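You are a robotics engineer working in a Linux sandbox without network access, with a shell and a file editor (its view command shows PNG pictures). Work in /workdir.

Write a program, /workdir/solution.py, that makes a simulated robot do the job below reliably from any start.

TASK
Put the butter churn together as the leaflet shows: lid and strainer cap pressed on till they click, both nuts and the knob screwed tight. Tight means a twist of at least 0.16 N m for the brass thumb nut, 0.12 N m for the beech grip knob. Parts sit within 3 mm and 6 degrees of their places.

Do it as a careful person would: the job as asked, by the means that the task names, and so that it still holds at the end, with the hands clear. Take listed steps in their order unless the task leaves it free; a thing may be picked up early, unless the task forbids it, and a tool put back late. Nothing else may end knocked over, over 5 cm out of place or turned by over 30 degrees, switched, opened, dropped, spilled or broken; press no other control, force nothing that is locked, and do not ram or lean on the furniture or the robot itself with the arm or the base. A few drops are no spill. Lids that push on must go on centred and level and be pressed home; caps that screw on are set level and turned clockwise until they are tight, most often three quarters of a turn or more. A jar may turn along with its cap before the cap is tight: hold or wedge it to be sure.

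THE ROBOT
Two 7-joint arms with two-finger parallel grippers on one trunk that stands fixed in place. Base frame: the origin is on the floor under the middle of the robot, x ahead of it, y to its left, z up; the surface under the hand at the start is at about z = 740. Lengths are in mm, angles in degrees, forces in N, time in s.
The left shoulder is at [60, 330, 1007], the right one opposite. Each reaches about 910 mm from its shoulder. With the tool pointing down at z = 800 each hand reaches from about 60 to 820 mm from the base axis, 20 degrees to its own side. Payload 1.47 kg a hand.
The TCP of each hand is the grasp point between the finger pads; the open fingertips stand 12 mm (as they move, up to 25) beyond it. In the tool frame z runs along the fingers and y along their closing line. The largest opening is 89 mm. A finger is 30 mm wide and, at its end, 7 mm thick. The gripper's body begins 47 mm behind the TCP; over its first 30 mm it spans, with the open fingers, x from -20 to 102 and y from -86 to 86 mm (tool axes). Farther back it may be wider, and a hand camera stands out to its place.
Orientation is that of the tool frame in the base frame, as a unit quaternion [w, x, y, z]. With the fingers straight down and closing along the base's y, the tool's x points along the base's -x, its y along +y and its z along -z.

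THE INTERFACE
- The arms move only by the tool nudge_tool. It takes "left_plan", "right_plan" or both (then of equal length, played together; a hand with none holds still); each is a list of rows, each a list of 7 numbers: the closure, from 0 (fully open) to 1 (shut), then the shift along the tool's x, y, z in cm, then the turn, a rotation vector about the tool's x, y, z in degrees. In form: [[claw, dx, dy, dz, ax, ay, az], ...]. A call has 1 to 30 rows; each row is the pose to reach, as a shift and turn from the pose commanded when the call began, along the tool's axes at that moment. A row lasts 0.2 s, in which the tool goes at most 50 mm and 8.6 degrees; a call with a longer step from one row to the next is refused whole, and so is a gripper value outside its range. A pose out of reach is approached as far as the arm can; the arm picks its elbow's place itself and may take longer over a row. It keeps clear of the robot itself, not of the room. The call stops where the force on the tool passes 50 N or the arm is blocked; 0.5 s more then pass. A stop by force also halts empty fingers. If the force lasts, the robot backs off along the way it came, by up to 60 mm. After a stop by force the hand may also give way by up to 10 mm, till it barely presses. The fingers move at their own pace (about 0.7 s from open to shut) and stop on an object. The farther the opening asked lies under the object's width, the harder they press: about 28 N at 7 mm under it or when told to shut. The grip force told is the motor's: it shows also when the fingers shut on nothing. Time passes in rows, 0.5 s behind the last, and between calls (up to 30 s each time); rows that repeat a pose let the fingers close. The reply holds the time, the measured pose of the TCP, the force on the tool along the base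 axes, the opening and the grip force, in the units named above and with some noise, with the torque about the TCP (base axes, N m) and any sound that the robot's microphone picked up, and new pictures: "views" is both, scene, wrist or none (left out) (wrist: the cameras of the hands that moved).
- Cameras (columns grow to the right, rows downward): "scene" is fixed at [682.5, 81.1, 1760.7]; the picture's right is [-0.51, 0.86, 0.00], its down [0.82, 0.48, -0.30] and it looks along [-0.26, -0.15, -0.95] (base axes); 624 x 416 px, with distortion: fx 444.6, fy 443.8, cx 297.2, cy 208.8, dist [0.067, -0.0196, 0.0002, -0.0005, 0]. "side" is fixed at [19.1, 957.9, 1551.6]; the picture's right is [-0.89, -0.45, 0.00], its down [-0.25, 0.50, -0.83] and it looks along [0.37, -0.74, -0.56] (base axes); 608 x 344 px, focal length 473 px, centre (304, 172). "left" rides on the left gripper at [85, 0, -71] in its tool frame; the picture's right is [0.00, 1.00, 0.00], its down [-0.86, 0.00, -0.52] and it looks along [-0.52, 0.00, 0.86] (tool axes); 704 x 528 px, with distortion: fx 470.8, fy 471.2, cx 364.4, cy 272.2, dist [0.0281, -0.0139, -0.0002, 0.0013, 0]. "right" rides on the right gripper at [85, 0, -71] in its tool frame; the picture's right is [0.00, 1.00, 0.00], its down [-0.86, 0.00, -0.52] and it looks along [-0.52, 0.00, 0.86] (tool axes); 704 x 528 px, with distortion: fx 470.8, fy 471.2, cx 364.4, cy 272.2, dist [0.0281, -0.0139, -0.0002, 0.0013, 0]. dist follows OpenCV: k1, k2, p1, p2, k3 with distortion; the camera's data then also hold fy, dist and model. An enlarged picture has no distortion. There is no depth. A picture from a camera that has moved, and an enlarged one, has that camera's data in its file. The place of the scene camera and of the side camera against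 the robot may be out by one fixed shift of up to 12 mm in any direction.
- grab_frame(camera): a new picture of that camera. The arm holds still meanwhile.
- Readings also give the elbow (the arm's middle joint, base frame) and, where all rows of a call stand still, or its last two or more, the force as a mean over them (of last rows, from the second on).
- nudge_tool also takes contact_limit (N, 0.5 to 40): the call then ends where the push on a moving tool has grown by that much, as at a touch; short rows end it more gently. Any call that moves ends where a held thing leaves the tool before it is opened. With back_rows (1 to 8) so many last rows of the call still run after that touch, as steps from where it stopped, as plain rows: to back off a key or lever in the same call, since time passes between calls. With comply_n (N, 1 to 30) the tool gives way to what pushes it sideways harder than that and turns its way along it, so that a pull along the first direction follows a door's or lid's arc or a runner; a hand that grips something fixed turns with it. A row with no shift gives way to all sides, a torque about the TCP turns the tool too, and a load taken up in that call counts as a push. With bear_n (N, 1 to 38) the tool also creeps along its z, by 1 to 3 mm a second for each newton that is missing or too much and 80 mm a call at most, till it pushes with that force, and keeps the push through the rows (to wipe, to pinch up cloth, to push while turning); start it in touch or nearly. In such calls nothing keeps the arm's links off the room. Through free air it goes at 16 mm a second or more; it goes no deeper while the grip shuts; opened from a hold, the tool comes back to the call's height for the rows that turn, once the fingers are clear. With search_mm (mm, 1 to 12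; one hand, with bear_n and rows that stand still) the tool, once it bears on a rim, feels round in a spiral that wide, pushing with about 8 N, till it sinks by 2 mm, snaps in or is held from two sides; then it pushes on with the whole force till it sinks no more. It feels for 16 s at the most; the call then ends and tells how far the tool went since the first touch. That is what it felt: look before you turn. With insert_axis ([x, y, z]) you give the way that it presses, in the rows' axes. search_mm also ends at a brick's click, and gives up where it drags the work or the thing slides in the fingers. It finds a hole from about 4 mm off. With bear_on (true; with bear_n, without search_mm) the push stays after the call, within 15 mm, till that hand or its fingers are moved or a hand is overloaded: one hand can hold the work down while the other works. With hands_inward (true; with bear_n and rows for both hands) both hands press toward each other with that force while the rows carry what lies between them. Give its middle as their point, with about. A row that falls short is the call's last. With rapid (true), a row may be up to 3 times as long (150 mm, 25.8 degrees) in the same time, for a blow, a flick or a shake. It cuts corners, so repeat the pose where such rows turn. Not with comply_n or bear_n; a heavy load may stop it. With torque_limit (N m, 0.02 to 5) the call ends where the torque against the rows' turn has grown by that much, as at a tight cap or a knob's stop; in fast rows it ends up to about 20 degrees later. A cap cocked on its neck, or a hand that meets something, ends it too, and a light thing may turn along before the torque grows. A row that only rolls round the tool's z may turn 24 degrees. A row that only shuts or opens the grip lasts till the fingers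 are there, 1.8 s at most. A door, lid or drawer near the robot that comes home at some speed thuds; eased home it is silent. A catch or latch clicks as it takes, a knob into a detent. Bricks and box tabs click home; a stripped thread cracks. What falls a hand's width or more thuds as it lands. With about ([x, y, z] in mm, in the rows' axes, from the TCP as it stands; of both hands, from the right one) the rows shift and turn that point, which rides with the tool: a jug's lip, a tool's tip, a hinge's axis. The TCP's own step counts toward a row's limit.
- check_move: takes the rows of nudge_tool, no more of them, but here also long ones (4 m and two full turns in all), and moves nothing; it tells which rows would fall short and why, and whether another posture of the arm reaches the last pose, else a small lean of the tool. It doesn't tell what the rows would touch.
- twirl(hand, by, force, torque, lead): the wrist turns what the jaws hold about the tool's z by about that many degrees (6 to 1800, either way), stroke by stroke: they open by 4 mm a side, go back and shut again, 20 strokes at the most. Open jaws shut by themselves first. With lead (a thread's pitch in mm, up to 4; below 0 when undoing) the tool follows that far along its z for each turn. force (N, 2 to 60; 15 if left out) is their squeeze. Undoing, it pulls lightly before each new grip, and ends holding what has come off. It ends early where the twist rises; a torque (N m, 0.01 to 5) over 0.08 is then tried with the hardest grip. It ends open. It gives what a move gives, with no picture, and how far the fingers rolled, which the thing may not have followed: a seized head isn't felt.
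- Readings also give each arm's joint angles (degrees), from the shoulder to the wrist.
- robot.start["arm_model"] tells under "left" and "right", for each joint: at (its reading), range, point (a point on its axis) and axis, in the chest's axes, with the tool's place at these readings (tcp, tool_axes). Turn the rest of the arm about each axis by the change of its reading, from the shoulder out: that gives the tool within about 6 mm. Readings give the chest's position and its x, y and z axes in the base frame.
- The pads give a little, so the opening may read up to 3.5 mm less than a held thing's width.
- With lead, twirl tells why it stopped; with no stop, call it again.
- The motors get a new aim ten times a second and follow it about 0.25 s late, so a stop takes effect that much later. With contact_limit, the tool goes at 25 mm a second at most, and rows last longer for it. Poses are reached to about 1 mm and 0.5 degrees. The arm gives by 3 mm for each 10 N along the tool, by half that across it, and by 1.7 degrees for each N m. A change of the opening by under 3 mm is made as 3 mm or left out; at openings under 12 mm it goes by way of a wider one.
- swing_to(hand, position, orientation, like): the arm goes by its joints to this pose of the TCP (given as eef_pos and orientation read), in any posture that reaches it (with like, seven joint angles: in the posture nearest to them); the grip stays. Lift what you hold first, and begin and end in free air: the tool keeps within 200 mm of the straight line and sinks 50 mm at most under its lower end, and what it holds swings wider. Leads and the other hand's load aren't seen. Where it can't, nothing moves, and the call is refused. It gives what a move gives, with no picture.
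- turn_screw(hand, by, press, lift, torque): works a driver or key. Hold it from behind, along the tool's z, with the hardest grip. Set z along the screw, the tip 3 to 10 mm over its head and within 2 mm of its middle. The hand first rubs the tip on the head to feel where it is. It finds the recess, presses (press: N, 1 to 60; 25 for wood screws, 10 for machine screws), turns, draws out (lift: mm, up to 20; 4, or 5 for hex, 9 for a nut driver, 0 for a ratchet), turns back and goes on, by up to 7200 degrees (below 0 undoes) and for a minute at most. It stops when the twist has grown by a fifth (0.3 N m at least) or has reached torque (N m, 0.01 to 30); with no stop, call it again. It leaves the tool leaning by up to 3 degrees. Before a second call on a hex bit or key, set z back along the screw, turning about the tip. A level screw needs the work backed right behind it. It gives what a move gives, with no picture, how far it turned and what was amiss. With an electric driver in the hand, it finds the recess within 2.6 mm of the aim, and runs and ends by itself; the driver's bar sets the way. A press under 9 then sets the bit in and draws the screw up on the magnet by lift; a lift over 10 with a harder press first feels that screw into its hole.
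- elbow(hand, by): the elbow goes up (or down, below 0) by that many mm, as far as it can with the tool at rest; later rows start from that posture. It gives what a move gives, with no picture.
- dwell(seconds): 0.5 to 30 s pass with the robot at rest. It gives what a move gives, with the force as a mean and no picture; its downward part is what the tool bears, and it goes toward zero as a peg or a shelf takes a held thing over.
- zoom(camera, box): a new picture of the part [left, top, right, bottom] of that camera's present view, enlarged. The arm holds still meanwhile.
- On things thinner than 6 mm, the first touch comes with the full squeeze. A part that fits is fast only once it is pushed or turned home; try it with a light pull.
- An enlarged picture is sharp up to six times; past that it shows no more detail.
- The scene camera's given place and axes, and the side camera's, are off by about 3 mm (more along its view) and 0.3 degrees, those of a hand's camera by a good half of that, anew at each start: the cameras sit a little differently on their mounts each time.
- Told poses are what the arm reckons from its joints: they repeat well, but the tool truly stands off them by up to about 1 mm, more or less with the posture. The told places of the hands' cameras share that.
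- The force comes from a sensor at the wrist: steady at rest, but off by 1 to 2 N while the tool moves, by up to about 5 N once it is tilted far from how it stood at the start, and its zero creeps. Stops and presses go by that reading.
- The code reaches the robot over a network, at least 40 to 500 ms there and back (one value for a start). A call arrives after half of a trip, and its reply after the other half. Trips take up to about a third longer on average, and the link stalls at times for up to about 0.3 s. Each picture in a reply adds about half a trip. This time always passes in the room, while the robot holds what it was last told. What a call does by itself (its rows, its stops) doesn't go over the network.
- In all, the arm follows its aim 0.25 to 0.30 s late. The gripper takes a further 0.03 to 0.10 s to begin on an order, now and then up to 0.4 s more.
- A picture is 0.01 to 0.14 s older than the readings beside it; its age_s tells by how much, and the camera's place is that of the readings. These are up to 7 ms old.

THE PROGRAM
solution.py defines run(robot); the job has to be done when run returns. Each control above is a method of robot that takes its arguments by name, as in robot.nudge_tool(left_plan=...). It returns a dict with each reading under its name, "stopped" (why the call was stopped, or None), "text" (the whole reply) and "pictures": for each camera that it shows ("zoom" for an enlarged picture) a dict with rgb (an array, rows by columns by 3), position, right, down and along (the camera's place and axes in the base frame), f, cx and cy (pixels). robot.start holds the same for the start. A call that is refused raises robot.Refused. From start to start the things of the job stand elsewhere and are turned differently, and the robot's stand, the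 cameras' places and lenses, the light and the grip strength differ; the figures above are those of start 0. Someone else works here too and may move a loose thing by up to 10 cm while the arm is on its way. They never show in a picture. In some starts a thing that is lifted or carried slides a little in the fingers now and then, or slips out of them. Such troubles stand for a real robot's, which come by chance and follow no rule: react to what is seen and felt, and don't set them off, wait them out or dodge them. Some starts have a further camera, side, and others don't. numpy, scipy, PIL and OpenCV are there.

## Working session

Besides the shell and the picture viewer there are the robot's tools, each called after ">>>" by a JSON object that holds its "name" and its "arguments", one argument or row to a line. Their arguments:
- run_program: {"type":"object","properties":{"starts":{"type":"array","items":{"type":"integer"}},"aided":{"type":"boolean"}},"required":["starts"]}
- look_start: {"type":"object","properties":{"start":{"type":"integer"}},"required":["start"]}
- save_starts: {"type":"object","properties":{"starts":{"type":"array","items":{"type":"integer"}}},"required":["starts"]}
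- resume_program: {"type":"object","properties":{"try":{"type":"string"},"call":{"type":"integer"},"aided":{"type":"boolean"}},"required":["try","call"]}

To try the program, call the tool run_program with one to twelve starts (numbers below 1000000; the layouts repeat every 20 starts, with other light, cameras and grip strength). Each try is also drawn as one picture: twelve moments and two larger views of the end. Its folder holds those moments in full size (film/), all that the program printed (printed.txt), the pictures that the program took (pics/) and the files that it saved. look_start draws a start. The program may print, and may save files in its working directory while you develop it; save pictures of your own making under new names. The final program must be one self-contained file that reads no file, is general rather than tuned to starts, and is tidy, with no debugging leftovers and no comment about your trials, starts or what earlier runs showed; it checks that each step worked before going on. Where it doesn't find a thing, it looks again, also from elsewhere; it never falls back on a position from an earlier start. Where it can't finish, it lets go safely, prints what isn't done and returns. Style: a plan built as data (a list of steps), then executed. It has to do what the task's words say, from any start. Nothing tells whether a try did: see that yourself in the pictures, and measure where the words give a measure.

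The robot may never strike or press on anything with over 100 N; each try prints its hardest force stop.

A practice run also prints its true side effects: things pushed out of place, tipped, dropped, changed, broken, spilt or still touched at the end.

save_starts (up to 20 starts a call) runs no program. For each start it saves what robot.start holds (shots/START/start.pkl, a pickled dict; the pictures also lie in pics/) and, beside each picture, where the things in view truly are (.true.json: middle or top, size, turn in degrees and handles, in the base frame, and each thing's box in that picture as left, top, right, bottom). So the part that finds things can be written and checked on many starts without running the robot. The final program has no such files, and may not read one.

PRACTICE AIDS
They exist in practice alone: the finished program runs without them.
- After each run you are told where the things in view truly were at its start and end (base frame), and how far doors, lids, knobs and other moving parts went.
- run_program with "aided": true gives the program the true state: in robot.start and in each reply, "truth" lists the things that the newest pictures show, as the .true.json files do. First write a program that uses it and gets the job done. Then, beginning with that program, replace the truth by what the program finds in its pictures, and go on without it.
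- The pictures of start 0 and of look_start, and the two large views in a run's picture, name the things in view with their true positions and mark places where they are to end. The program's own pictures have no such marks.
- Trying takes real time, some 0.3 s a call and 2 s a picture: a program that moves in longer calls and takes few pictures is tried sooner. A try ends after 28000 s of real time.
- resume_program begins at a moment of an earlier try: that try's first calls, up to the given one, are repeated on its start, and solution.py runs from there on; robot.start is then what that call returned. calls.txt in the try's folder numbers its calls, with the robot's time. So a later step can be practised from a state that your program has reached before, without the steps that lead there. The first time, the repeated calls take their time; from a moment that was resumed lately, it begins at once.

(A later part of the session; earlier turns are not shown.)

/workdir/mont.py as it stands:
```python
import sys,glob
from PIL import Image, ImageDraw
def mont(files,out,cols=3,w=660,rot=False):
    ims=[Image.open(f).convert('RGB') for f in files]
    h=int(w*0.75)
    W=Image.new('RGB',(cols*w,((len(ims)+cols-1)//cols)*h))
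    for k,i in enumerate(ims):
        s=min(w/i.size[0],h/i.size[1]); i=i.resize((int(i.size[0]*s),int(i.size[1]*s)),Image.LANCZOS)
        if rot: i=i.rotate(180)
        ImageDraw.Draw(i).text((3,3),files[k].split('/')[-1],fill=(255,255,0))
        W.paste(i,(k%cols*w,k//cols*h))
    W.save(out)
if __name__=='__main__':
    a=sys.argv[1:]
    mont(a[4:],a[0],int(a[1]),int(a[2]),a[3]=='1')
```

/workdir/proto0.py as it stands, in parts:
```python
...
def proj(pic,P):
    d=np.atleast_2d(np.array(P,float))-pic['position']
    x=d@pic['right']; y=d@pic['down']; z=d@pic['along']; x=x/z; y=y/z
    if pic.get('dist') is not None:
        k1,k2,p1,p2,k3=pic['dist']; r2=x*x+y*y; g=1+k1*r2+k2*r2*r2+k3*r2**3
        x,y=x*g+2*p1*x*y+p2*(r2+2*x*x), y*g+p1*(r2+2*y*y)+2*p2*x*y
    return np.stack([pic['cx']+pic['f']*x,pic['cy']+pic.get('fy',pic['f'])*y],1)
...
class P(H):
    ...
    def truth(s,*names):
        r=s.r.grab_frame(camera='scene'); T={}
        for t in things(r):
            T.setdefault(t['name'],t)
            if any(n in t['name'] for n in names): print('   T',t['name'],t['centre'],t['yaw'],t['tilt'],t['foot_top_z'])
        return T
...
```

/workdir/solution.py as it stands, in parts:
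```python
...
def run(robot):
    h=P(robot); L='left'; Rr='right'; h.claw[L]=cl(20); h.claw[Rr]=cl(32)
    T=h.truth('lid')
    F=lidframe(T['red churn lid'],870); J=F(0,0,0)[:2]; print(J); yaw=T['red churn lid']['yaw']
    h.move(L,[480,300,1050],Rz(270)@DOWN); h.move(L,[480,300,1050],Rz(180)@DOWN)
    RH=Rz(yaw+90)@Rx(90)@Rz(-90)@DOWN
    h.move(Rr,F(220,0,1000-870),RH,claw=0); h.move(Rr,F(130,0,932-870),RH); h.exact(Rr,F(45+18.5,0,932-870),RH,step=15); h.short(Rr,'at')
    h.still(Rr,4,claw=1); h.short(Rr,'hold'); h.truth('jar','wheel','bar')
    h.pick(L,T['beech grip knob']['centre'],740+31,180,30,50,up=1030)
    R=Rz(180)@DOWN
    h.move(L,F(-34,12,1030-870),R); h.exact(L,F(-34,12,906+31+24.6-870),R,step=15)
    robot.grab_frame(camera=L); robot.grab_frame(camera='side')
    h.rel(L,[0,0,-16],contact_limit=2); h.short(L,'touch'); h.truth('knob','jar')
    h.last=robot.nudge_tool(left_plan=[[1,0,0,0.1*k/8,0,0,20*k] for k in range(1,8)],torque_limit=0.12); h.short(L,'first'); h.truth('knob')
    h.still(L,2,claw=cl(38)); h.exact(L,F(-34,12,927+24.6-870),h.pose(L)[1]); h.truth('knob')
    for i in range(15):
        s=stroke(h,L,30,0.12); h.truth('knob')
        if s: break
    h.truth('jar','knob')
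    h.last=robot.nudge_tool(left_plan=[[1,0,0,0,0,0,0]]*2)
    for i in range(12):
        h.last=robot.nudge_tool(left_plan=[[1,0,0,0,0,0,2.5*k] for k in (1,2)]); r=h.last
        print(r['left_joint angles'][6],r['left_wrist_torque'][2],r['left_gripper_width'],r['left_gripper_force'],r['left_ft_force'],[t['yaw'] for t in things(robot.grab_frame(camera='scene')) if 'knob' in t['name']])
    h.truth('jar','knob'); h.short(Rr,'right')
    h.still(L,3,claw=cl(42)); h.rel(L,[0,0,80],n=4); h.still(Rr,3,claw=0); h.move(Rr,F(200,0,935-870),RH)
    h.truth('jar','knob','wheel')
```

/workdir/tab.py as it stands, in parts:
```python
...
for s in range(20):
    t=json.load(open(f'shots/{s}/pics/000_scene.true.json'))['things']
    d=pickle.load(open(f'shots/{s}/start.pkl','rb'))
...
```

View /tmp/m.png

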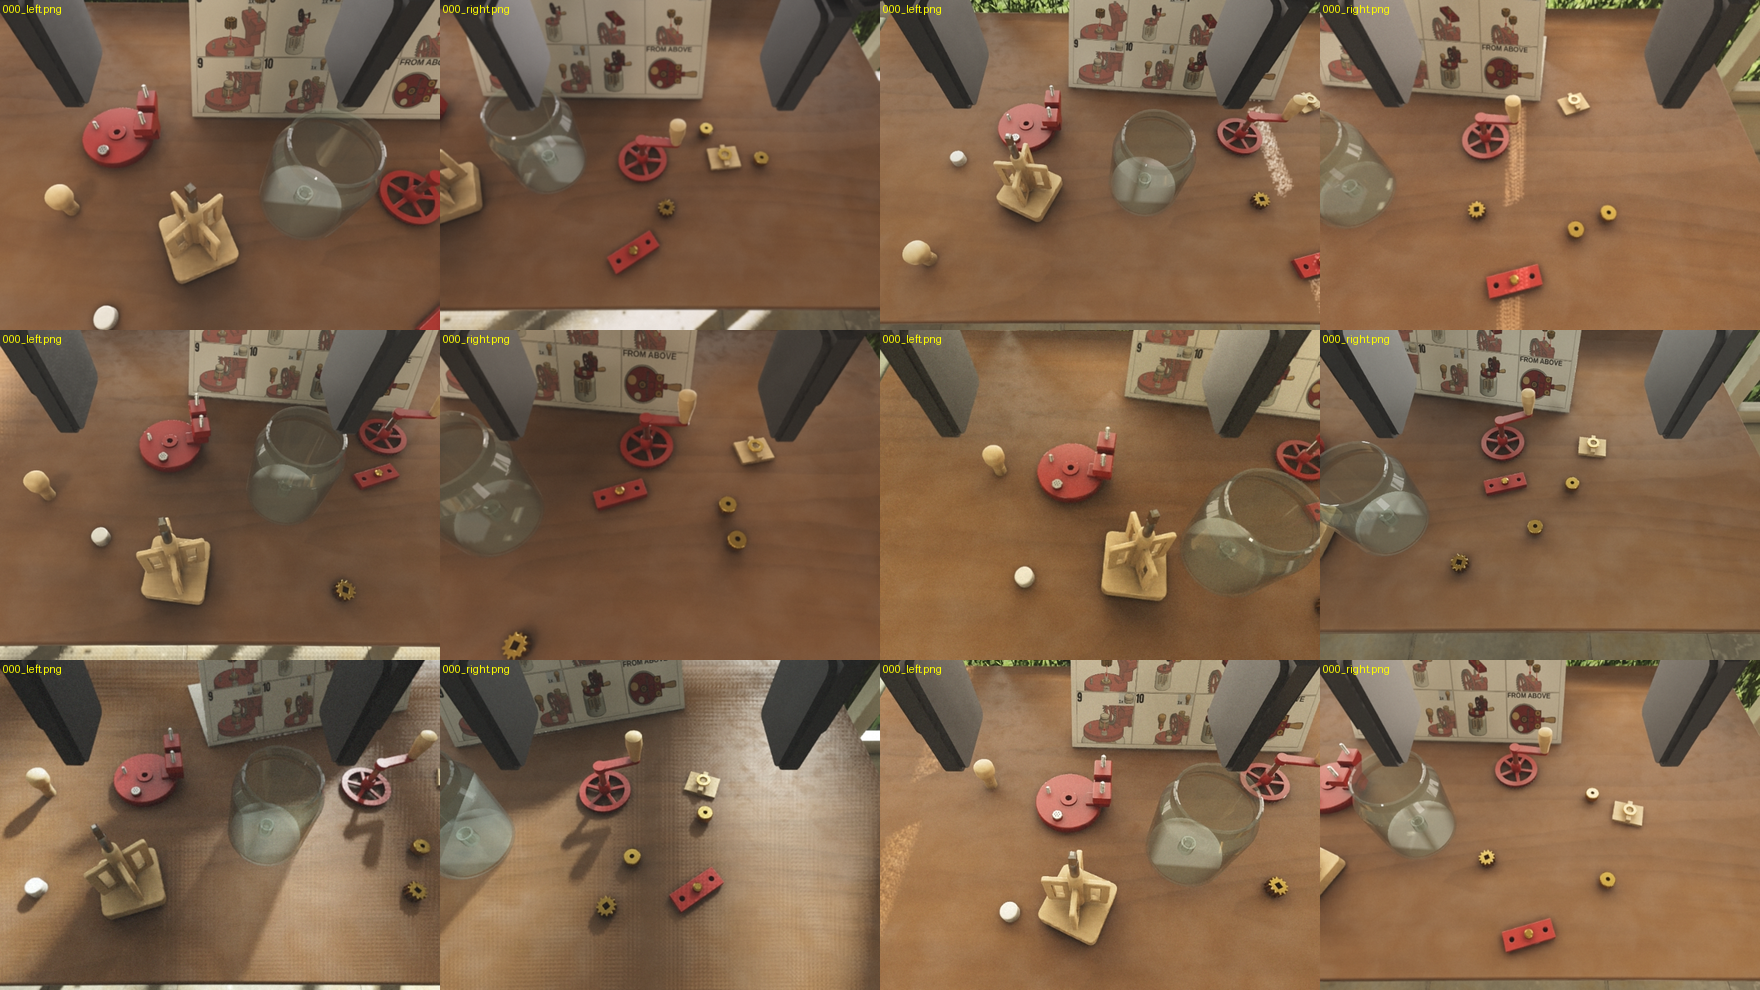

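```bash
cd /workdir; python3 mont.py /tmp/m.png 4 480 1 $(ls runs/004_start0/pics/*zoom.png | awk 'NR%2==1' | head -16); ls runs/004_start0/pics/*zoom.png | wc -l
```

```text
26
```

View /tmp/m.png

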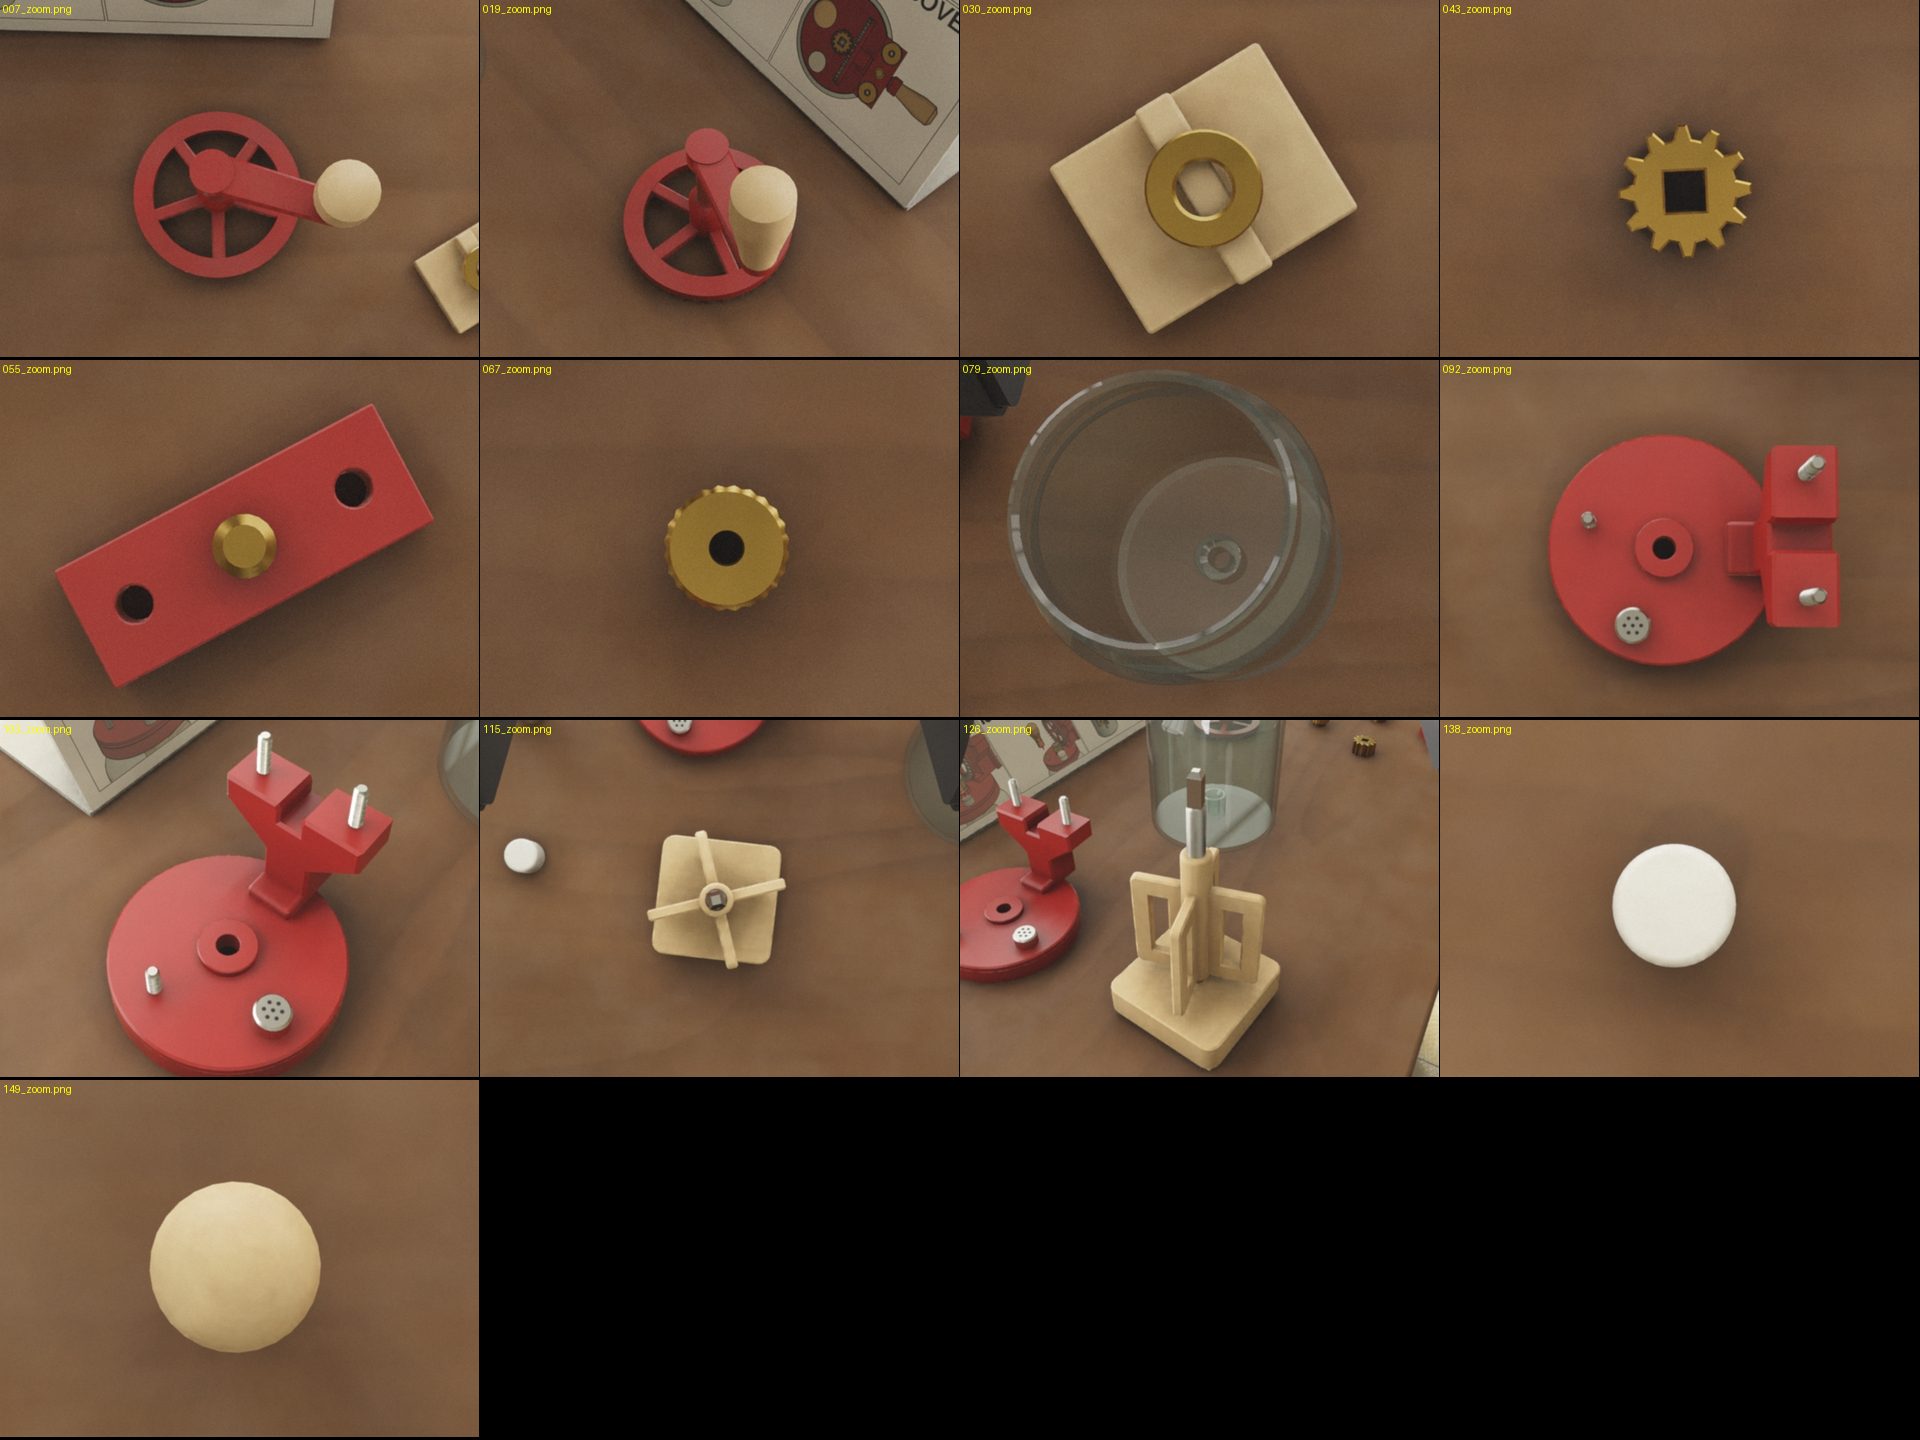

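```bash
cd /workdir; for r in 006 008 009 010 011 012 013 019 020 021; do echo $r $(ls runs/${r}_*/pics | grep png | grep -v scene | tr '\n' ' '); done; python3 mont.py /tmp/m.png 3 640 0 $(ls runs/011_start0/pics/*{right,zoom}.png | head -6) runs/019_start0/pics/*left.png runs/020_start0/pics/*left.png
```

```text
006 000_left.png 000_right.png 000_side.png 033_left.png 035_right.png 036_zoom.png 038_left.png 039_right.png 040_zoom.png 044_left.png 045_right.png 046_zoom.png 049_zoom.png 051_zoom.png 053_left.png 055_right.png 056_zoom.png 058_zoom.png 061_zoom.png
008 000_left.png 000_right.png 000_side.png 014_left.png 018_right.png 019_zoom.png 021_right.png 022_zoom.png 025_right.png 026_zoom.png 028_right.png 029_zoom.png 045_left.png 049_right.png 050_zoom.png 066_left.png 070_right.png 071_zoom.png 073_right.png 074_zoom.png 090_left.png 094_right.png 095_zoom.png 097_right.png 098_zoom.png 116_right.png 119_left.png 120_zoom.png 122_left.png 123_zoom.png 126_left.png 127_zoom.png 140_right.png 144_left.png 145_zoom.png 147_left.png 148_zoom.png 162_right.png 165_left.png 166_zoom.png 168_left.png 169_zoom.png 183_right.png 186_left.png 187_zoom.png
009 000_left.png 000_right.png 000_side.png 014_right.png 018_left.png 019_zoom.png 021_left.png 022_zoom.png 025_left.png 026_zoom.png 028_left.png 029_zoom.png 046_right.png 050_left.png 051_zoom.png 053_left.png 054_zoom.png 070_right.png 074_left.png 075_zoom.png 077_left.png 078_zoom.png 094_right.png 098_left.png 099_zoom.png
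010 000_left.png 000_right.png 000_side.png 028_left.png 029_zoom.png 077_left.png 078_zoom.png
011 081_zoom.png 105_right.png 106_zoom.png 127_right.png 128_zoom.png 152_right.png 153_side.png 156_right.png 161_right.png
012 155_right.png 159_right.png 164_right.png
013 188_right.png 207_right.png
019 329_left.png 330_side.png
020 393_left.png 414_left.png
021 416_left.png 443_left.png 444_side.png
```

View /tmp/m.png

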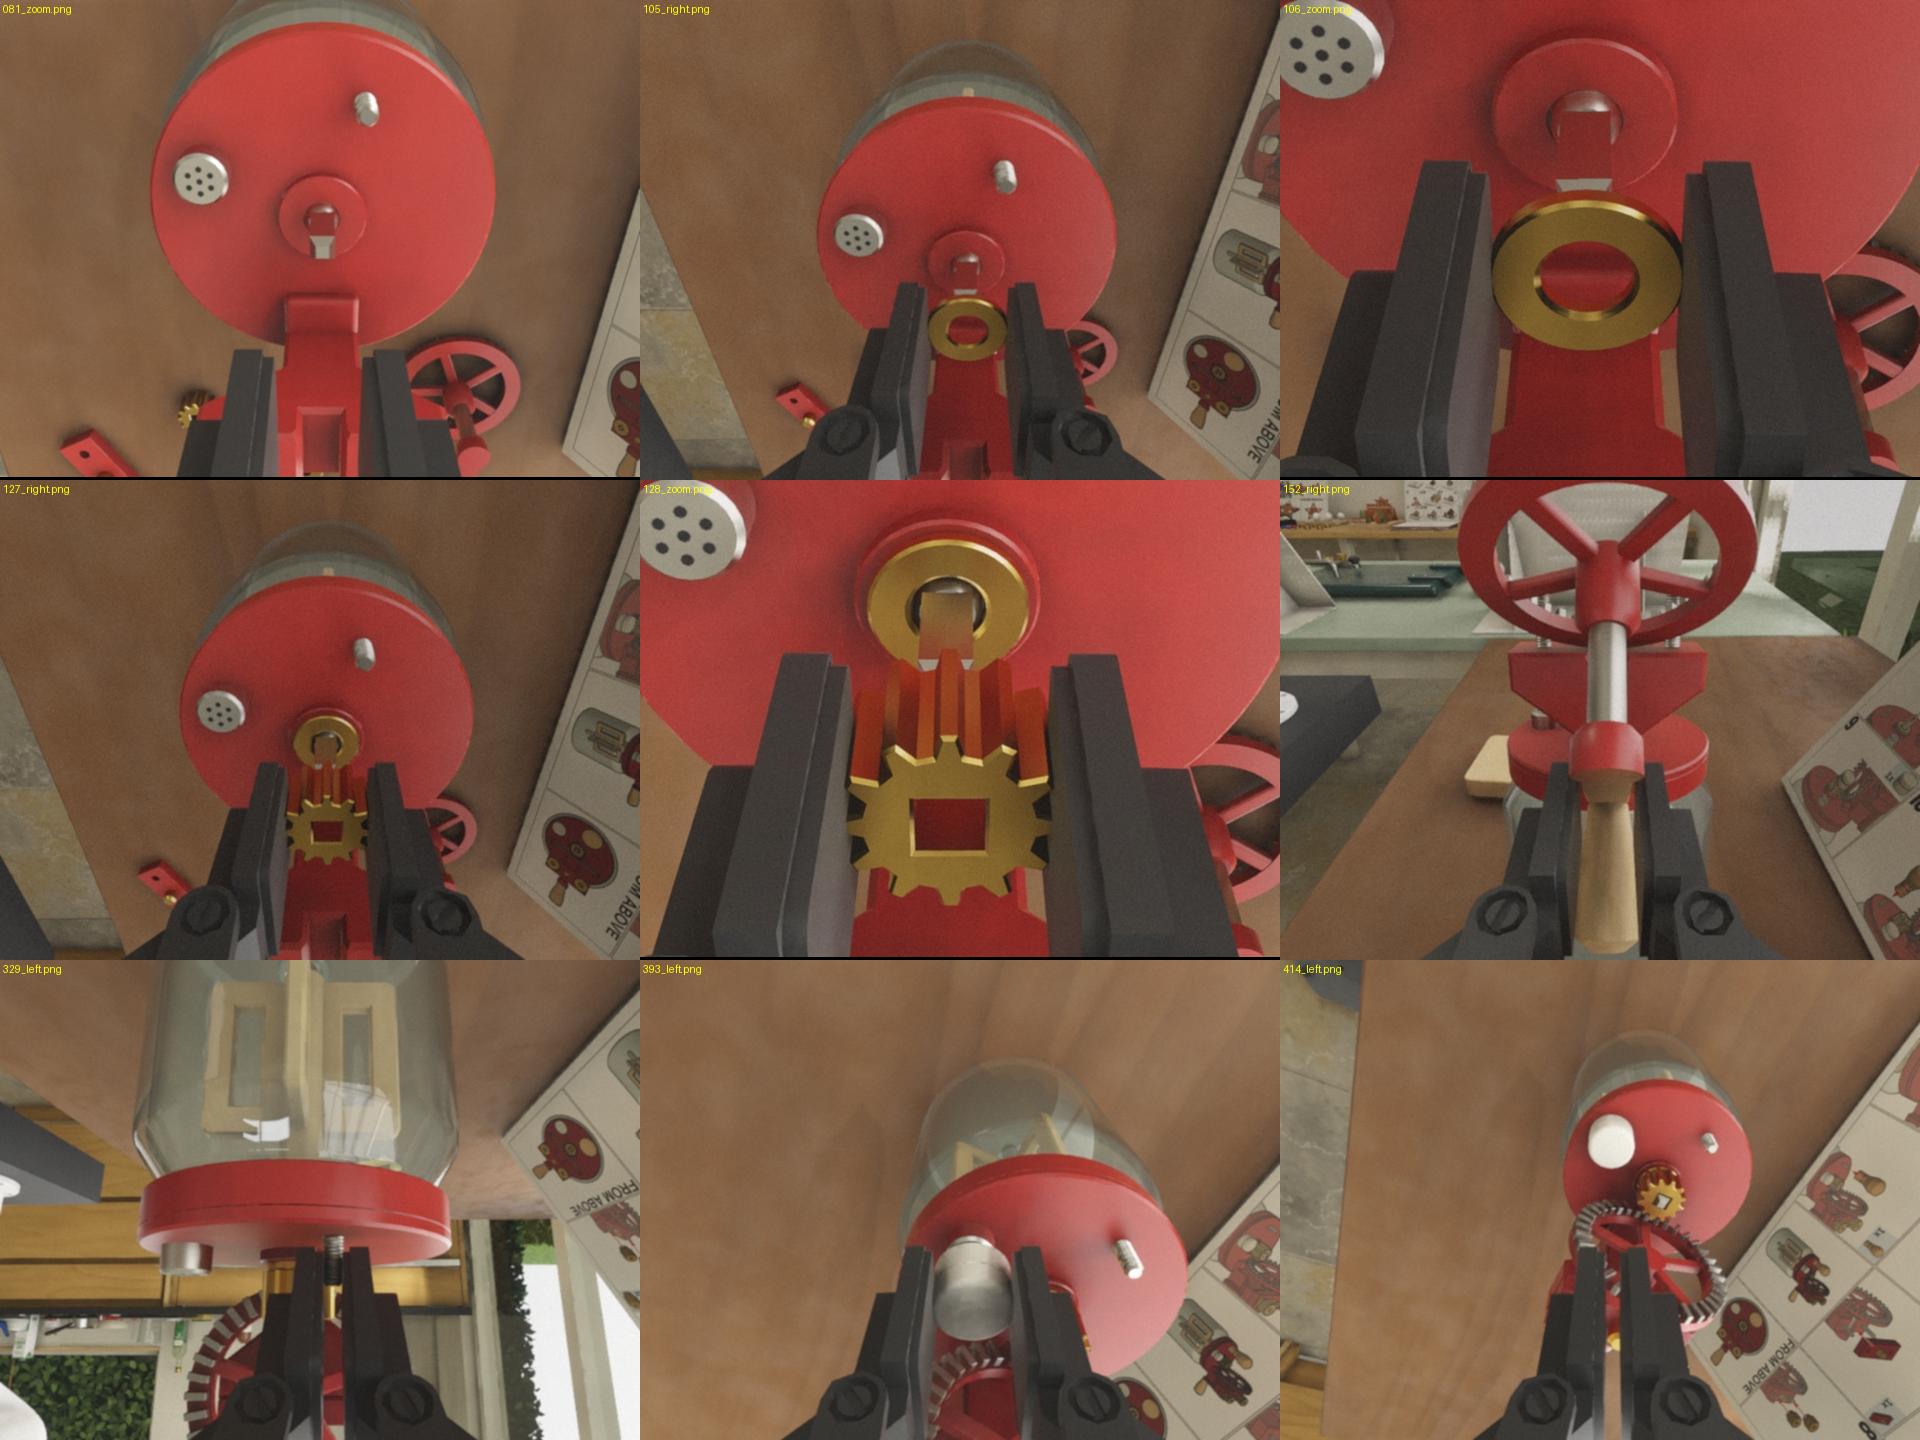

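```bash
mkdir -p /workdir/src; cd /workdir; cat > src/a_head.py <<'EOF'
"""Puts the butter churn together in the order of its leaflet.

Parts are found by fitting their outlines to the pictures of the hand cameras. Lengths are
in mm and angles in degrees. A pose is a 4 x 4 matrix; a part's own frame has its origin in
the middle of its foot and z up.
"""
import math
from dataclasses import dataclass

import cv2
import numpy as np
from scipy.spatial import ConvexHull
from scipy.spatial.transform import Rotation

# ---------------------------------------------------------------- poses


def turned(axis, angle):
    pose = np.eye(4)
    pose[:3, :3] = Rotation.from_euler(axis, angle, degrees=True).as_matrix()
    return pose


def frame(x=0.0, y=0.0, z=0.0, yaw=0.0):
    pose = turned('z', yaw)
    pose[:3, 3] = x, y, z
    return pose


def apply(pose, points):
    return np.asarray(points, float) @ pose[:3, :3].T + pose[:3, 3]


def yaw_of(pose):
    return math.degrees(math.atan2(pose[1, 0], pose[0, 0]))


def tilt_of(pose):
    return math.degrees(math.acos(min(1.0, pose[2, 2])))


def wrap(angle, period=360.0):
    return (angle + period / 2) % period - period / 2


inverse = np.linalg.inv
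norm = np.linalg.norm

EOF
cat > src/b_shape.py <<'EOF'
# ---------------------------------------------------------------- shapes


def circle(radius, z, at=(0, 0), sides=48):
    angles = np.arange(sides) * 2 * math.pi / sides
    radius *= 2 / (1 + math.cos(math.pi / sides))
    return np.stack([at[0] + radius * np.cos(angles), at[1] + radius * np.sin(angles),
                     np.full(sides, float(z))], axis=1)


def lathe(*profile, at=(0, 0), sides=32):
    """The corners of a round solid, from (radius, z) pairs."""
    return np.vstack([circle(radius, z, at, sides) for radius, z in profile])


def rectangle(xs, ys, z):
    return np.array([(xs[0], ys[0], z), (xs[1], ys[0], z), (xs[1], ys[1], z), (xs[0], ys[1], z)], float)


def block(xs, ys, zs):
    return np.vstack([rectangle(xs, ys, z) for z in zs])


def square(side, z):
    return rectangle((-side / 2, side / 2), (-side / 2, side / 2), z)


def gear(z, teeth=12, root=8.9, tip=11.5):
    tooth = [(root, -1.45, z), (tip, -0.55, z), (tip, 0.55, z), (root, 1.45, z)]
    return np.vstack([apply(turned('z', k * 360 / teeth), tooth) for k in range(teeth)])


class Shape:
    """Convex solids, seen by their silhouettes, and closed lines drawn on them.

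    Cores only hide what lies behind them. The shape looks the same after a turn by period
    about its z (0: after any turn).
    """

    def __init__(self, solids=(), lines=(), cores=(), period=0, clear=False):
        self.period, self.clear = period, clear
        planes, self.firsts, ends, faces, owners = [], [], [], [], []
        for index, corners in enumerate([*solids, *cores]):
            hull = ConvexHull(corners)
            own, face = np.unique(hull.equations.round(5), axis=0, return_inverse=True)
            face = face.ravel() + sum(map(len, planes))
            self.firsts.append(face.min())
            planes.append(own)
            for facet, neighbours in enumerate(hull.neighbors if index < len(solids) else ()):
                for opposite, other in enumerate(neighbours):
                    if face[facet] < face[other]:
                        ends.append(corners[np.delete(hull.simplices[facet], opposite)])
                        faces.append((face[facet], face[other]))
                        owners.append(index)
        for line in lines:
            line = line + (0, 0, 0.1)
            ends += list(np.stack([line, np.roll(line, 1, axis=0)], axis=1))
            faces += [(0, 0)] * len(line)
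            owners += [-1] * len(line)
        self.planes = np.vstack(planes)
        self.ends, self.faces, self.owners = np.array(ends), np.array(faces), np.array(owners)
        self.corners = np.vstack([*solids, *cores, *lines])
        self.middle = np.array([0, 0, (self.corners[:, 2].min() + self.corners[:, 2].max()) / 2])
        self.radius = norm(self.corners[:, :2], axis=1).max()

    def hides(self, eye, points, owners=None):
        """Which points lie behind the shape, as seen from the eye (all in its own frame)."""
        if self.clear or not len(points):
            return np.zeros(len(points), bool)
        slope = (points - eye) @ self.planes[:, :3].T
        along = -(self.planes[:, :3] @ eye + self.planes[:, 3]) / np.where(slope == 0, 1e-9, slope)
        enter = np.maximum.reduceat(np.where(slope < 0, along, -np.inf), self.firsts, axis=1)
        leave = np.minimum.reduceat(np.where(slope < 0, np.inf, along), self.firsts, axis=1)
        hit = (enter < leave + 1e-4) & (enter < 1 + 1e-4) & (leave > 0)
        if owners is not None:
            hit &= np.arange(len(self.firsts)) != owners[:, None]
        return hit.any(axis=1)

    def outline(self, pose, view, count, others=()):
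        """Points spread evenly over the visible edges, and the edges' directions there."""
        eye = apply(inverse(pose), view.eye)
        front = self.planes[:, :3] @ eye + self.planes[:, 3] > 0
        shown = (front[self.faces[:, 0]] != front[self.faces[:, 1]]) | (self.owners < 0)
        start, run = self.ends[shown, 0], self.ends[shown, 1] - self.ends[shown, 0]
        length = norm(np.cross(run, start - eye), axis=1) / ((start - eye) ** 2).sum(axis=1)
        marks = (np.arange(count) + 0.5) / count * length.sum()
        edge = np.searchsorted(length.cumsum(), marks)
        points = start[edge] + run[edge] * (1 - (length.cumsum()[edge] - marks) / length[edge])[:, None]
        seen = ~self.hides(eye, points, self.owners[shown][edge])
        points, run = apply(pose, points[seen]), run[edge][seen] @ pose[:3, :3].T
        for shape, place in others:
            back = inverse(place)
            seen = ~shape.hides(apply(back, view.eye), apply(back, points))
            points, run = points[seen], run[seen]
        return points, run / norm(run, axis=1)[:, None]

EOF
cat > src/c_models.py <<'EOF'

STUDS = ((54, -24), (54, 24))
KNOB_STUD = (-34, 12)
STRAINER = (-14, -35)

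SHAPES = {
    'jar': Shape(
        [lathe((58, 4), (58, 112), sides=48)],
        [circle(50.5, 142), circle(47, 142), circle(54, 8), circle(10, 28), circle(5.5, 28)],
        clear=True),
    'dasher': Shape(
        [block((-38, 38), (-2.5, 2.5), (27, 94.5)), block((-2.5, 2.5), (-38, 38), (27, 94.5)),
         lathe((8.5, 24.6), (8.5, 117)), lathe((5, 117), (5, 142)),
         np.vstack([square(7, 142), square(7, 160), square(3.5, 164)])],
        period=90),
    'lid': Shape(
        [lathe((54, 0), (54, 16), (53, 17), sides=64), lathe((13.5, 17), (13.5, 20.5)),
         lathe((8, 17), (8, 26), at=STRAINER), lathe((3, 17), (3, 30), at=KNOB_STUD, sides=16),
         block((41, 67), (5.5, 35), (59, 72)), block((41, 67), (-35, -5.5), (59, 72)),
         np.vstack([rectangle((41, 67), (-35, 35), 59), rectangle((41, 67), (-12, 12), 41)]),
         *[lathe((3, 72), (3, 92), at=stud, sides=16) for stud in STUDS]],
        [circle(5.5, 20.5)],
        [block((41, 54), (-12, 12), (17, 41))],
        period=360),
    'washer': Shape([lathe((11.5, 0), (11.5, 3))], [circle(6, 3)]),
    'pinion': Shape([], [gear(16), square(7.8, 16)], [lathe((8.9, 0), (8.9, 16))], period=90),
    'wheel': Shape(
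        [lathe((40, 4), (40, 9), sides=64), lathe((9, 9), (9, 26.5)), lathe((5, 26.5), (5, 54.5)),
         lathe((6, 54.5), (9, 57.5), (9, 66)), block((0, 52), (-8, 8), (60, 65.5)),
         lathe((7, 66), (11, 105), (10, 111), at=(52, 0))],
        [circle(31, 9)],
        period=360),
    'bar': Shape(
        [block((-13, 13), (-35, 35), (0, 10)), lathe((5.5, 10), (5.5, 17), (3.8, 19))],
        [circle(3.8, 10, (0, -24), 24), circle(3.8, 10, (0, 24), 24)],
        period=180),
    'nut': Shape([lathe((11.3, 5), (11.3, 16), (10.5, 17))], [circle(3.3, 17, sides=24)],
                 [lathe((8.3, 0), (8.3, 5))]),
    'cap': Shape([lathe((11.5, 0), (11.5, 15.5), (10, 17))]),
    'knob': Shape([lathe((9, 21), (15, 36), (15, 47), (12, 52.5), (6, 55)), lathe((9, 0), (9, 21))]),
}

EOF
cat > src/d_vision.py <<'EOF'
# ---------------------------------------------------------------- vision


class View:
    """A picture without distortion, as a field of edges.

    Each pixel holds the squared colour gradient as a complex number, so that an edge counts
    the same whichever of its sides is the brighter.
    """

    COLOURS = np.array([[0.33, 0.33, 0.33], [1.2, -1.2, 0], [0, 1.2, -1.2]], np.float32)

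    def __init__(self, picture, eye_shift=(0, 0, 0)):
        self.eye = np.array(picture['position'], float) + eye_shift
        axes = np.array([picture['right'], picture['down'], picture['along']], float)
        self.focal = picture['f']
        lens = np.array([[self.focal, 0, picture['cx']],
                         [0, picture.get('fy') or self.focal, picture['cy']], [0, 0, 1]])
        self.matrix = lens @ axes
        rgb = np.asarray(picture['rgb'], np.float32)
        if picture.get('dist') is not None:
            rgb = cv2.undistort(rgb, lens, np.array(picture['dist'], float))
        self.rgb = rgb
        self.size = np.array(rgb.shape[1::-1])
        self.colours = np.log(rgb + 25) @ self.COLOURS.T
        self.fields = {}

    def field(self, blur):
        """The edges at this blur (px), and the level at which one stands out from the grain."""
        blur = round(max(blur, 0.8), 1)
        if blur not in self.fields:
            soft = cv2.GaussianBlur(self.colours, (0, 0), blur)
            gradient = cv2.Sobel(soft, -1, 1, 0) + 1j * cv2.Sobel(soft, -1, 0, 1)
            edges = ((gradient * blur / 3.2) ** 2).sum(axis=2).astype(np.complex64)
            self.fields[blur] = edges, 6 * np.median(np.abs(edges)) + 0.04 ** 2
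        return self.fields[blur]

    def project(self, points):
        image = (np.asarray(points) - self.eye) @ self.matrix.T
        return image[..., :2] / np.maximum(image[..., 2:], 1.0)

    def scale(self, point):
        """Pixels for each mm at this point."""
        return self.focal / ((point - self.eye) @ self.matrix[2])

    def shows(self, pixels, border=3):
        return ((pixels > border) & (pixels < self.size - 1 - border)).all(axis=-1)

    def edge_points(self, shape, pose, count, others):
        """The shape's outline in the picture: points, their pixels and the normals there."""
        points, runs = shape.outline(pose, self, count, others)
        pixels = self.project(points)
        runs = self.project(points + 0.1 * runs) - pixels
        return points, pixels, runs[:, ::-1] * (1, -1) / (norm(runs, axis=1)[:, None] + 1e-9)

    def match(self, pixels, normals, reach, scale):
        """For each pixel the signed way to the likeliest edge along its normal, and its strength."""
        edges, grain = self.field(min(2.5, max(0.2 * scale, reach / 10)))
        steps = np.arange(-math.ceil(2 * reach) - 1, math.ceil(2 * reach) + 2)
        probes = (pixels[:, None] + steps[:, None] * normals[:, None]).astype(np.float32)
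        found = cv2.remap(edges.view(np.float32).reshape(*edges.shape, 2), probes, None, cv2.INTER_LINEAR)
        found = found[..., 0] + 1j * found[..., 1]
        across = (found * (normals[:, :1] - 1j * normals[:, 1:]) ** 2).real
        before, here, after = across[:, :-2], across[:, 1:-1], across[:, 2:]
        peak = (here > before) & (here >= after) & (here > 0)
        ways = steps[1:-1] + 0.5 * (after - before) / np.where(peak, 2 * here - before - after, np.inf)
        strength = peak * here / (np.abs(found[:, 1:-1]) + grain)
        best = (strength * np.abs(here) ** 0.15 * np.exp(-0.5 * (ways / reach) ** 2)).argmax(axis=1)
        rows = np.arange(len(pixels))
        return ways[rows, best], strength[rows, best]


def moved(pose, pivot, change):
    """The pose after a shift (mm) and a turn (degrees) in the pivot's frame."""
    step = np.eye(4)
    step[:3, :3] = Rotation.from_rotvec(change[3:], degrees=True).as_matrix()
    step[:3, 3] = change[:3]
    return pivot @ step @ inverse(pivot) @ pose


def fit(shape, pose, views, slack, others=(), pivot=None, reach=2.5):
    """Moves the pose till the shape's outline lies on the pictures' edges.

    slack says how far it is expected to shift and turn along the six ways of the pivot's
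    frame. Gives the pose and the share of the outline that was found there.
    """
    pivot = pose if pivot is None else pivot
    slack, change, score = np.array(slack, float), np.zeros(6), 0.0
    for reach in np.geomspace(reach, 0.3, 7):
        now = moved(pose, pivot, change)
        probes = [moved(pose, pivot, change + 0.01 * way) @ inverse(now) for way in np.diag(slack)]
        found, total = [], 0
        for view in views:
            points, pixels, normals = view.edge_points(shape, now, 500, others)
            total += len(points)
            inside = view.shows(pixels)
            if inside.sum() < 12:
                continue
            points, pixels, normals = points[inside], pixels[inside], normals[inside]
            scale = view.scale(points.mean(axis=0))
            spread = max(reach * scale, 1.2)
            ways, strength = view.match(pixels, normals, spread, scale)
            slopes = [((view.project(apply(probe, points)) - pixels) * normals).sum(axis=1) * 100
                      for probe in probes]
            found.append(np.column_stack([np.transpose(slopes) / spread, ways / spread, strength]))
        if not found:
            return pose, 0.0
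        found = np.vstack(found)
        slopes, misses, strength = found[:, :6], found[:, 6], found[:, 7]
        step, so_far = np.zeros(6), change / np.maximum(slack, 1e-9)
        for width in (1.5, 0.8, 0.5, 0.5):
            weight = 0.3 * strength / (1 + ((misses - slopes @ step) / width) ** 2) ** 2
            step = np.linalg.solve(slopes.T * weight @ slopes + np.eye(6), slopes.T * weight @ misses - so_far)
        change = change + step * slack
        score = (strength * np.exp(-0.5 * (misses - slopes @ step) ** 2)).sum() / max(len(found), 0.7 * total)
    return moved(pose, pivot, change), float(score)


def search(shape, view, middle, span, yaws, others=(), keep=4):
    """The places, level with middle and within span of it, where the shape's outline fits best."""
    step = max(shape.radius / 14, 0.8)
    tiles = math.ceil(span / (16 * step))
    cells = math.ceil(span / tiles / step)
    shifts = np.mgrid[-cells:cells + 1, -cells:cells + 1, 0:1].reshape(3, -1).T * step
    edges, grain = view.field(0.7 * step * view.scale(middle + shape.middle))
    edges = np.pad(edges / (np.abs(edges) + grain), 1)
    hits = []
    for tile in np.mgrid[1 - tiles:tiles:2, 1 - tiles:tiles:2, 0:1].reshape(3, -1).T * span / tiles:
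        if not view.shows(view.project(middle + tile + shape.middle + shifts)).any():
            continue
        for yaw in yaws:
            points, _, normals = view.edge_points(shape, frame(*(middle + tile), yaw), 110, others)
            if len(points) < 20:
                continue
            image = (((points - view.eye) @ view.matrix.T).T.astype(np.float32)[:, None]
                     + (shifts @ view.matrix.T).T.astype(np.float32)[:, :, None])
            columns, rows = (np.clip(image[k] / image[2] + 1.5, 0, view.size[k] + 1).astype(int) for k in (0, 1))
            scores = (edges[rows, columns] @ (normals[:, 0] - 1j * normals[:, 1]) ** 2).real / len(points)
            hits += [(scores[k], middle + tile + shifts[k], yaw) for k in np.argsort(-scores)[:40]]
    best = []
    for score, place, yaw in sorted(hits, key=lambda hit: -hit[0]):
        if len(best) < keep and all(norm(place - other[:3, 3]) > 0.4 * shape.radius for other, _ in best):
            best.append((frame(*place, yaw), score))
    return best

EOF
cat > vt.py <<'EOF'
import json,glob,os,sys,time
exec(''.join(open('/workdir/src/'+f).read() for f in ('a_head.py','b_shape.py','c_models.py','d_vision.py')))
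np.set_printoptions(precision=2,suppress=True,linewidth=170)
from PIL import Image,ImageDraw
def load(path):
    path=path.replace('.png',''); d=json.load(open(path+'.json'))
    d['rgb']=cv2.imread(path+'.png')[:,:,::-1].copy(); return d
NAMES={'glass churn jar':'jar','beech dasher':'dasher','brass washer':'washer','brass pinion':'pinion','crank wheel':'wheel','red bearing bar':'bar','red churn lid':'lid','brass thumb nut':'nut','white strainer cap':'cap','beech grip knob':'knob','washer rest':'rest','dasher block':'block','leaflet':'leaflet'}
def tpose(t):
    k=NAMES[t['name']]; off={'lid':5.5,'wheel':11.5}.get(k,0); a=np.radians(t['yaw'])
    return k,frame(t['centre'][0]-off*np.cos(a),t['centre'][1]-off*np.sin(a),t['foot_top_z'][0],t['yaw'])
def truths(path):
    d=json.load(open(path.replace('.png','')+'.true.json')); d=d['things'] if isinstance(d,dict) else d
    return [tpose(t) for t in d if t['name'] in NAMES]
def overlay(view,items,crop=True,w=640,h=480,text='',n=260):
    im=np.clip(view.rgb,0,255).astype(np.uint8); allp=[]
    for it in items:
        shape,pose=it[:2]; others=it[2] if len(it)>2 else ()
        _,px,nr=view.edge_points(shape,pose,n,others); allp.append(px)
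    P=np.vstack(allp); P=P[view.shows(P)] if view.shows(P).any() else np.array([[0,0],view.size])
    lo,hi=(P.min(0)-10,P.max(0)+10) if crop else (np.zeros(2),view.size)
    s=min(w/(hi-lo)[0],h/(hi-lo)[1]); c=(lo+hi)/2
    M=np.array([[s,0,w/2-s*c[0]],[0,s,h/2-s*c[1]]]); out=cv2.warpAffine(im,M,(w,h),flags=cv2.INTER_CUBIC)
    for px,col in zip(allp,[(0,255,0),(0,255,255),(255,0,255),(255,255,0)]*9):
        for p in px@M[:,:2].T+M[:,2]:
            if abs(p).max()<5000: cv2.circle(out,(int(p[0]*16),int(p[1]*16)),14,col,-1,cv2.LINE_AA,4)
    cv2.putText(out,text,(4,16),0,0.5,(255,255,0),1,cv2.LINE_AA); return out
def sheet(ims,cols=3,out='/tmp/m.png'):
    ims=list(ims); ims+= [np.zeros_like(ims[0])]*(-len(ims)%cols)
    Image.fromarray(np.vstack([np.hstack(ims[i:i+cols]) for i in range(0,len(ims),cols)])).save(out)
def show(p): return np.array([*p[:3,3],yaw_of(p),tilt_of(p)])
EOF
cat > /tmp/t1.py <<'EOF'
exec(open('/workdir/vt.py').read())
T=truths('shots/0/pics/000_scene.png'); 
D='runs/004_start0/pics/%03d_zoom.png'
sets={'wheel':[7,13,19,24],'washer':[30,37],'pinion':[43,49],'bar':[55,61],'nut':[67,73],'jar':[79,85],'lid':[92,98,103,109],'dasher':[115,120,126,132],'cap':[138,144],'knob':[149,155]}
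ims=[]
for k in sys.argv[1:]:
    for i in sets[k]:
        v=View(load(D%i)); 
        p=min([p for n,p in T if n==k],key=lambda p:norm(v.project(p[:3,3])-v.size/2))
        t=time.time(); q,s=fit(SHAPES[k],p,[v],[3,3,1.5,0,0,5 if SHAPES[k].period else 0]); 
        print(k,i,show(q)-show(p),round(s,2),round(time.time()-t,2))
        ims.append(overlay(v,[(SHAPES[k],q)],text='%s %d %.2f'%(k,i,s)))
sheet(ims)
EOF
cat shots/0/pics/000_left.json; python3 /tmp/t1.py wheel lid
```

```text
{"position": [293.1, 98.8, 1167.5], "right": [-0.0005, 1.0, 0.0003], "down": [0.857, 0.0002, 0.5153], "along": [0.5153, 0.0005, -0.857], "f": 470.8, "cx": 364.4, "cy": 272.2, "fy": 471.2, "dist": [0.0281, -0.0139, -0.0002, 0.0013, 0], "model": "radial", "age_s": 0.136}wheel 7 [-2.74 -0.53  1.54 -0.22  0.  ] 0.66 0.08
wheel 13 [-3.05 -0.24 -0.46  0.53  0.  ] 0.6 0.04
wheel 19 [-1.13 -1.49  0.13 -0.72  0.  ] 0.62 0.07
wheel 24 [-0.91 -1.63  0.12 -0.6   0.  ] 0.62 0.07
lid 92 [-1.91  0.08 -1.81 -0.11  0.  ] 0.49 0.08
lid 98 [ 0.55  0.2  -2.4   0.12  0.  ] 0.51 0.07
lid 103 [-0.8   2.17 -1.01  0.29  0.  ] 0.32 0.05
lid 109 [-0.89  2.36 -1.2   0.29  0.  ] 0.32 0.04
```

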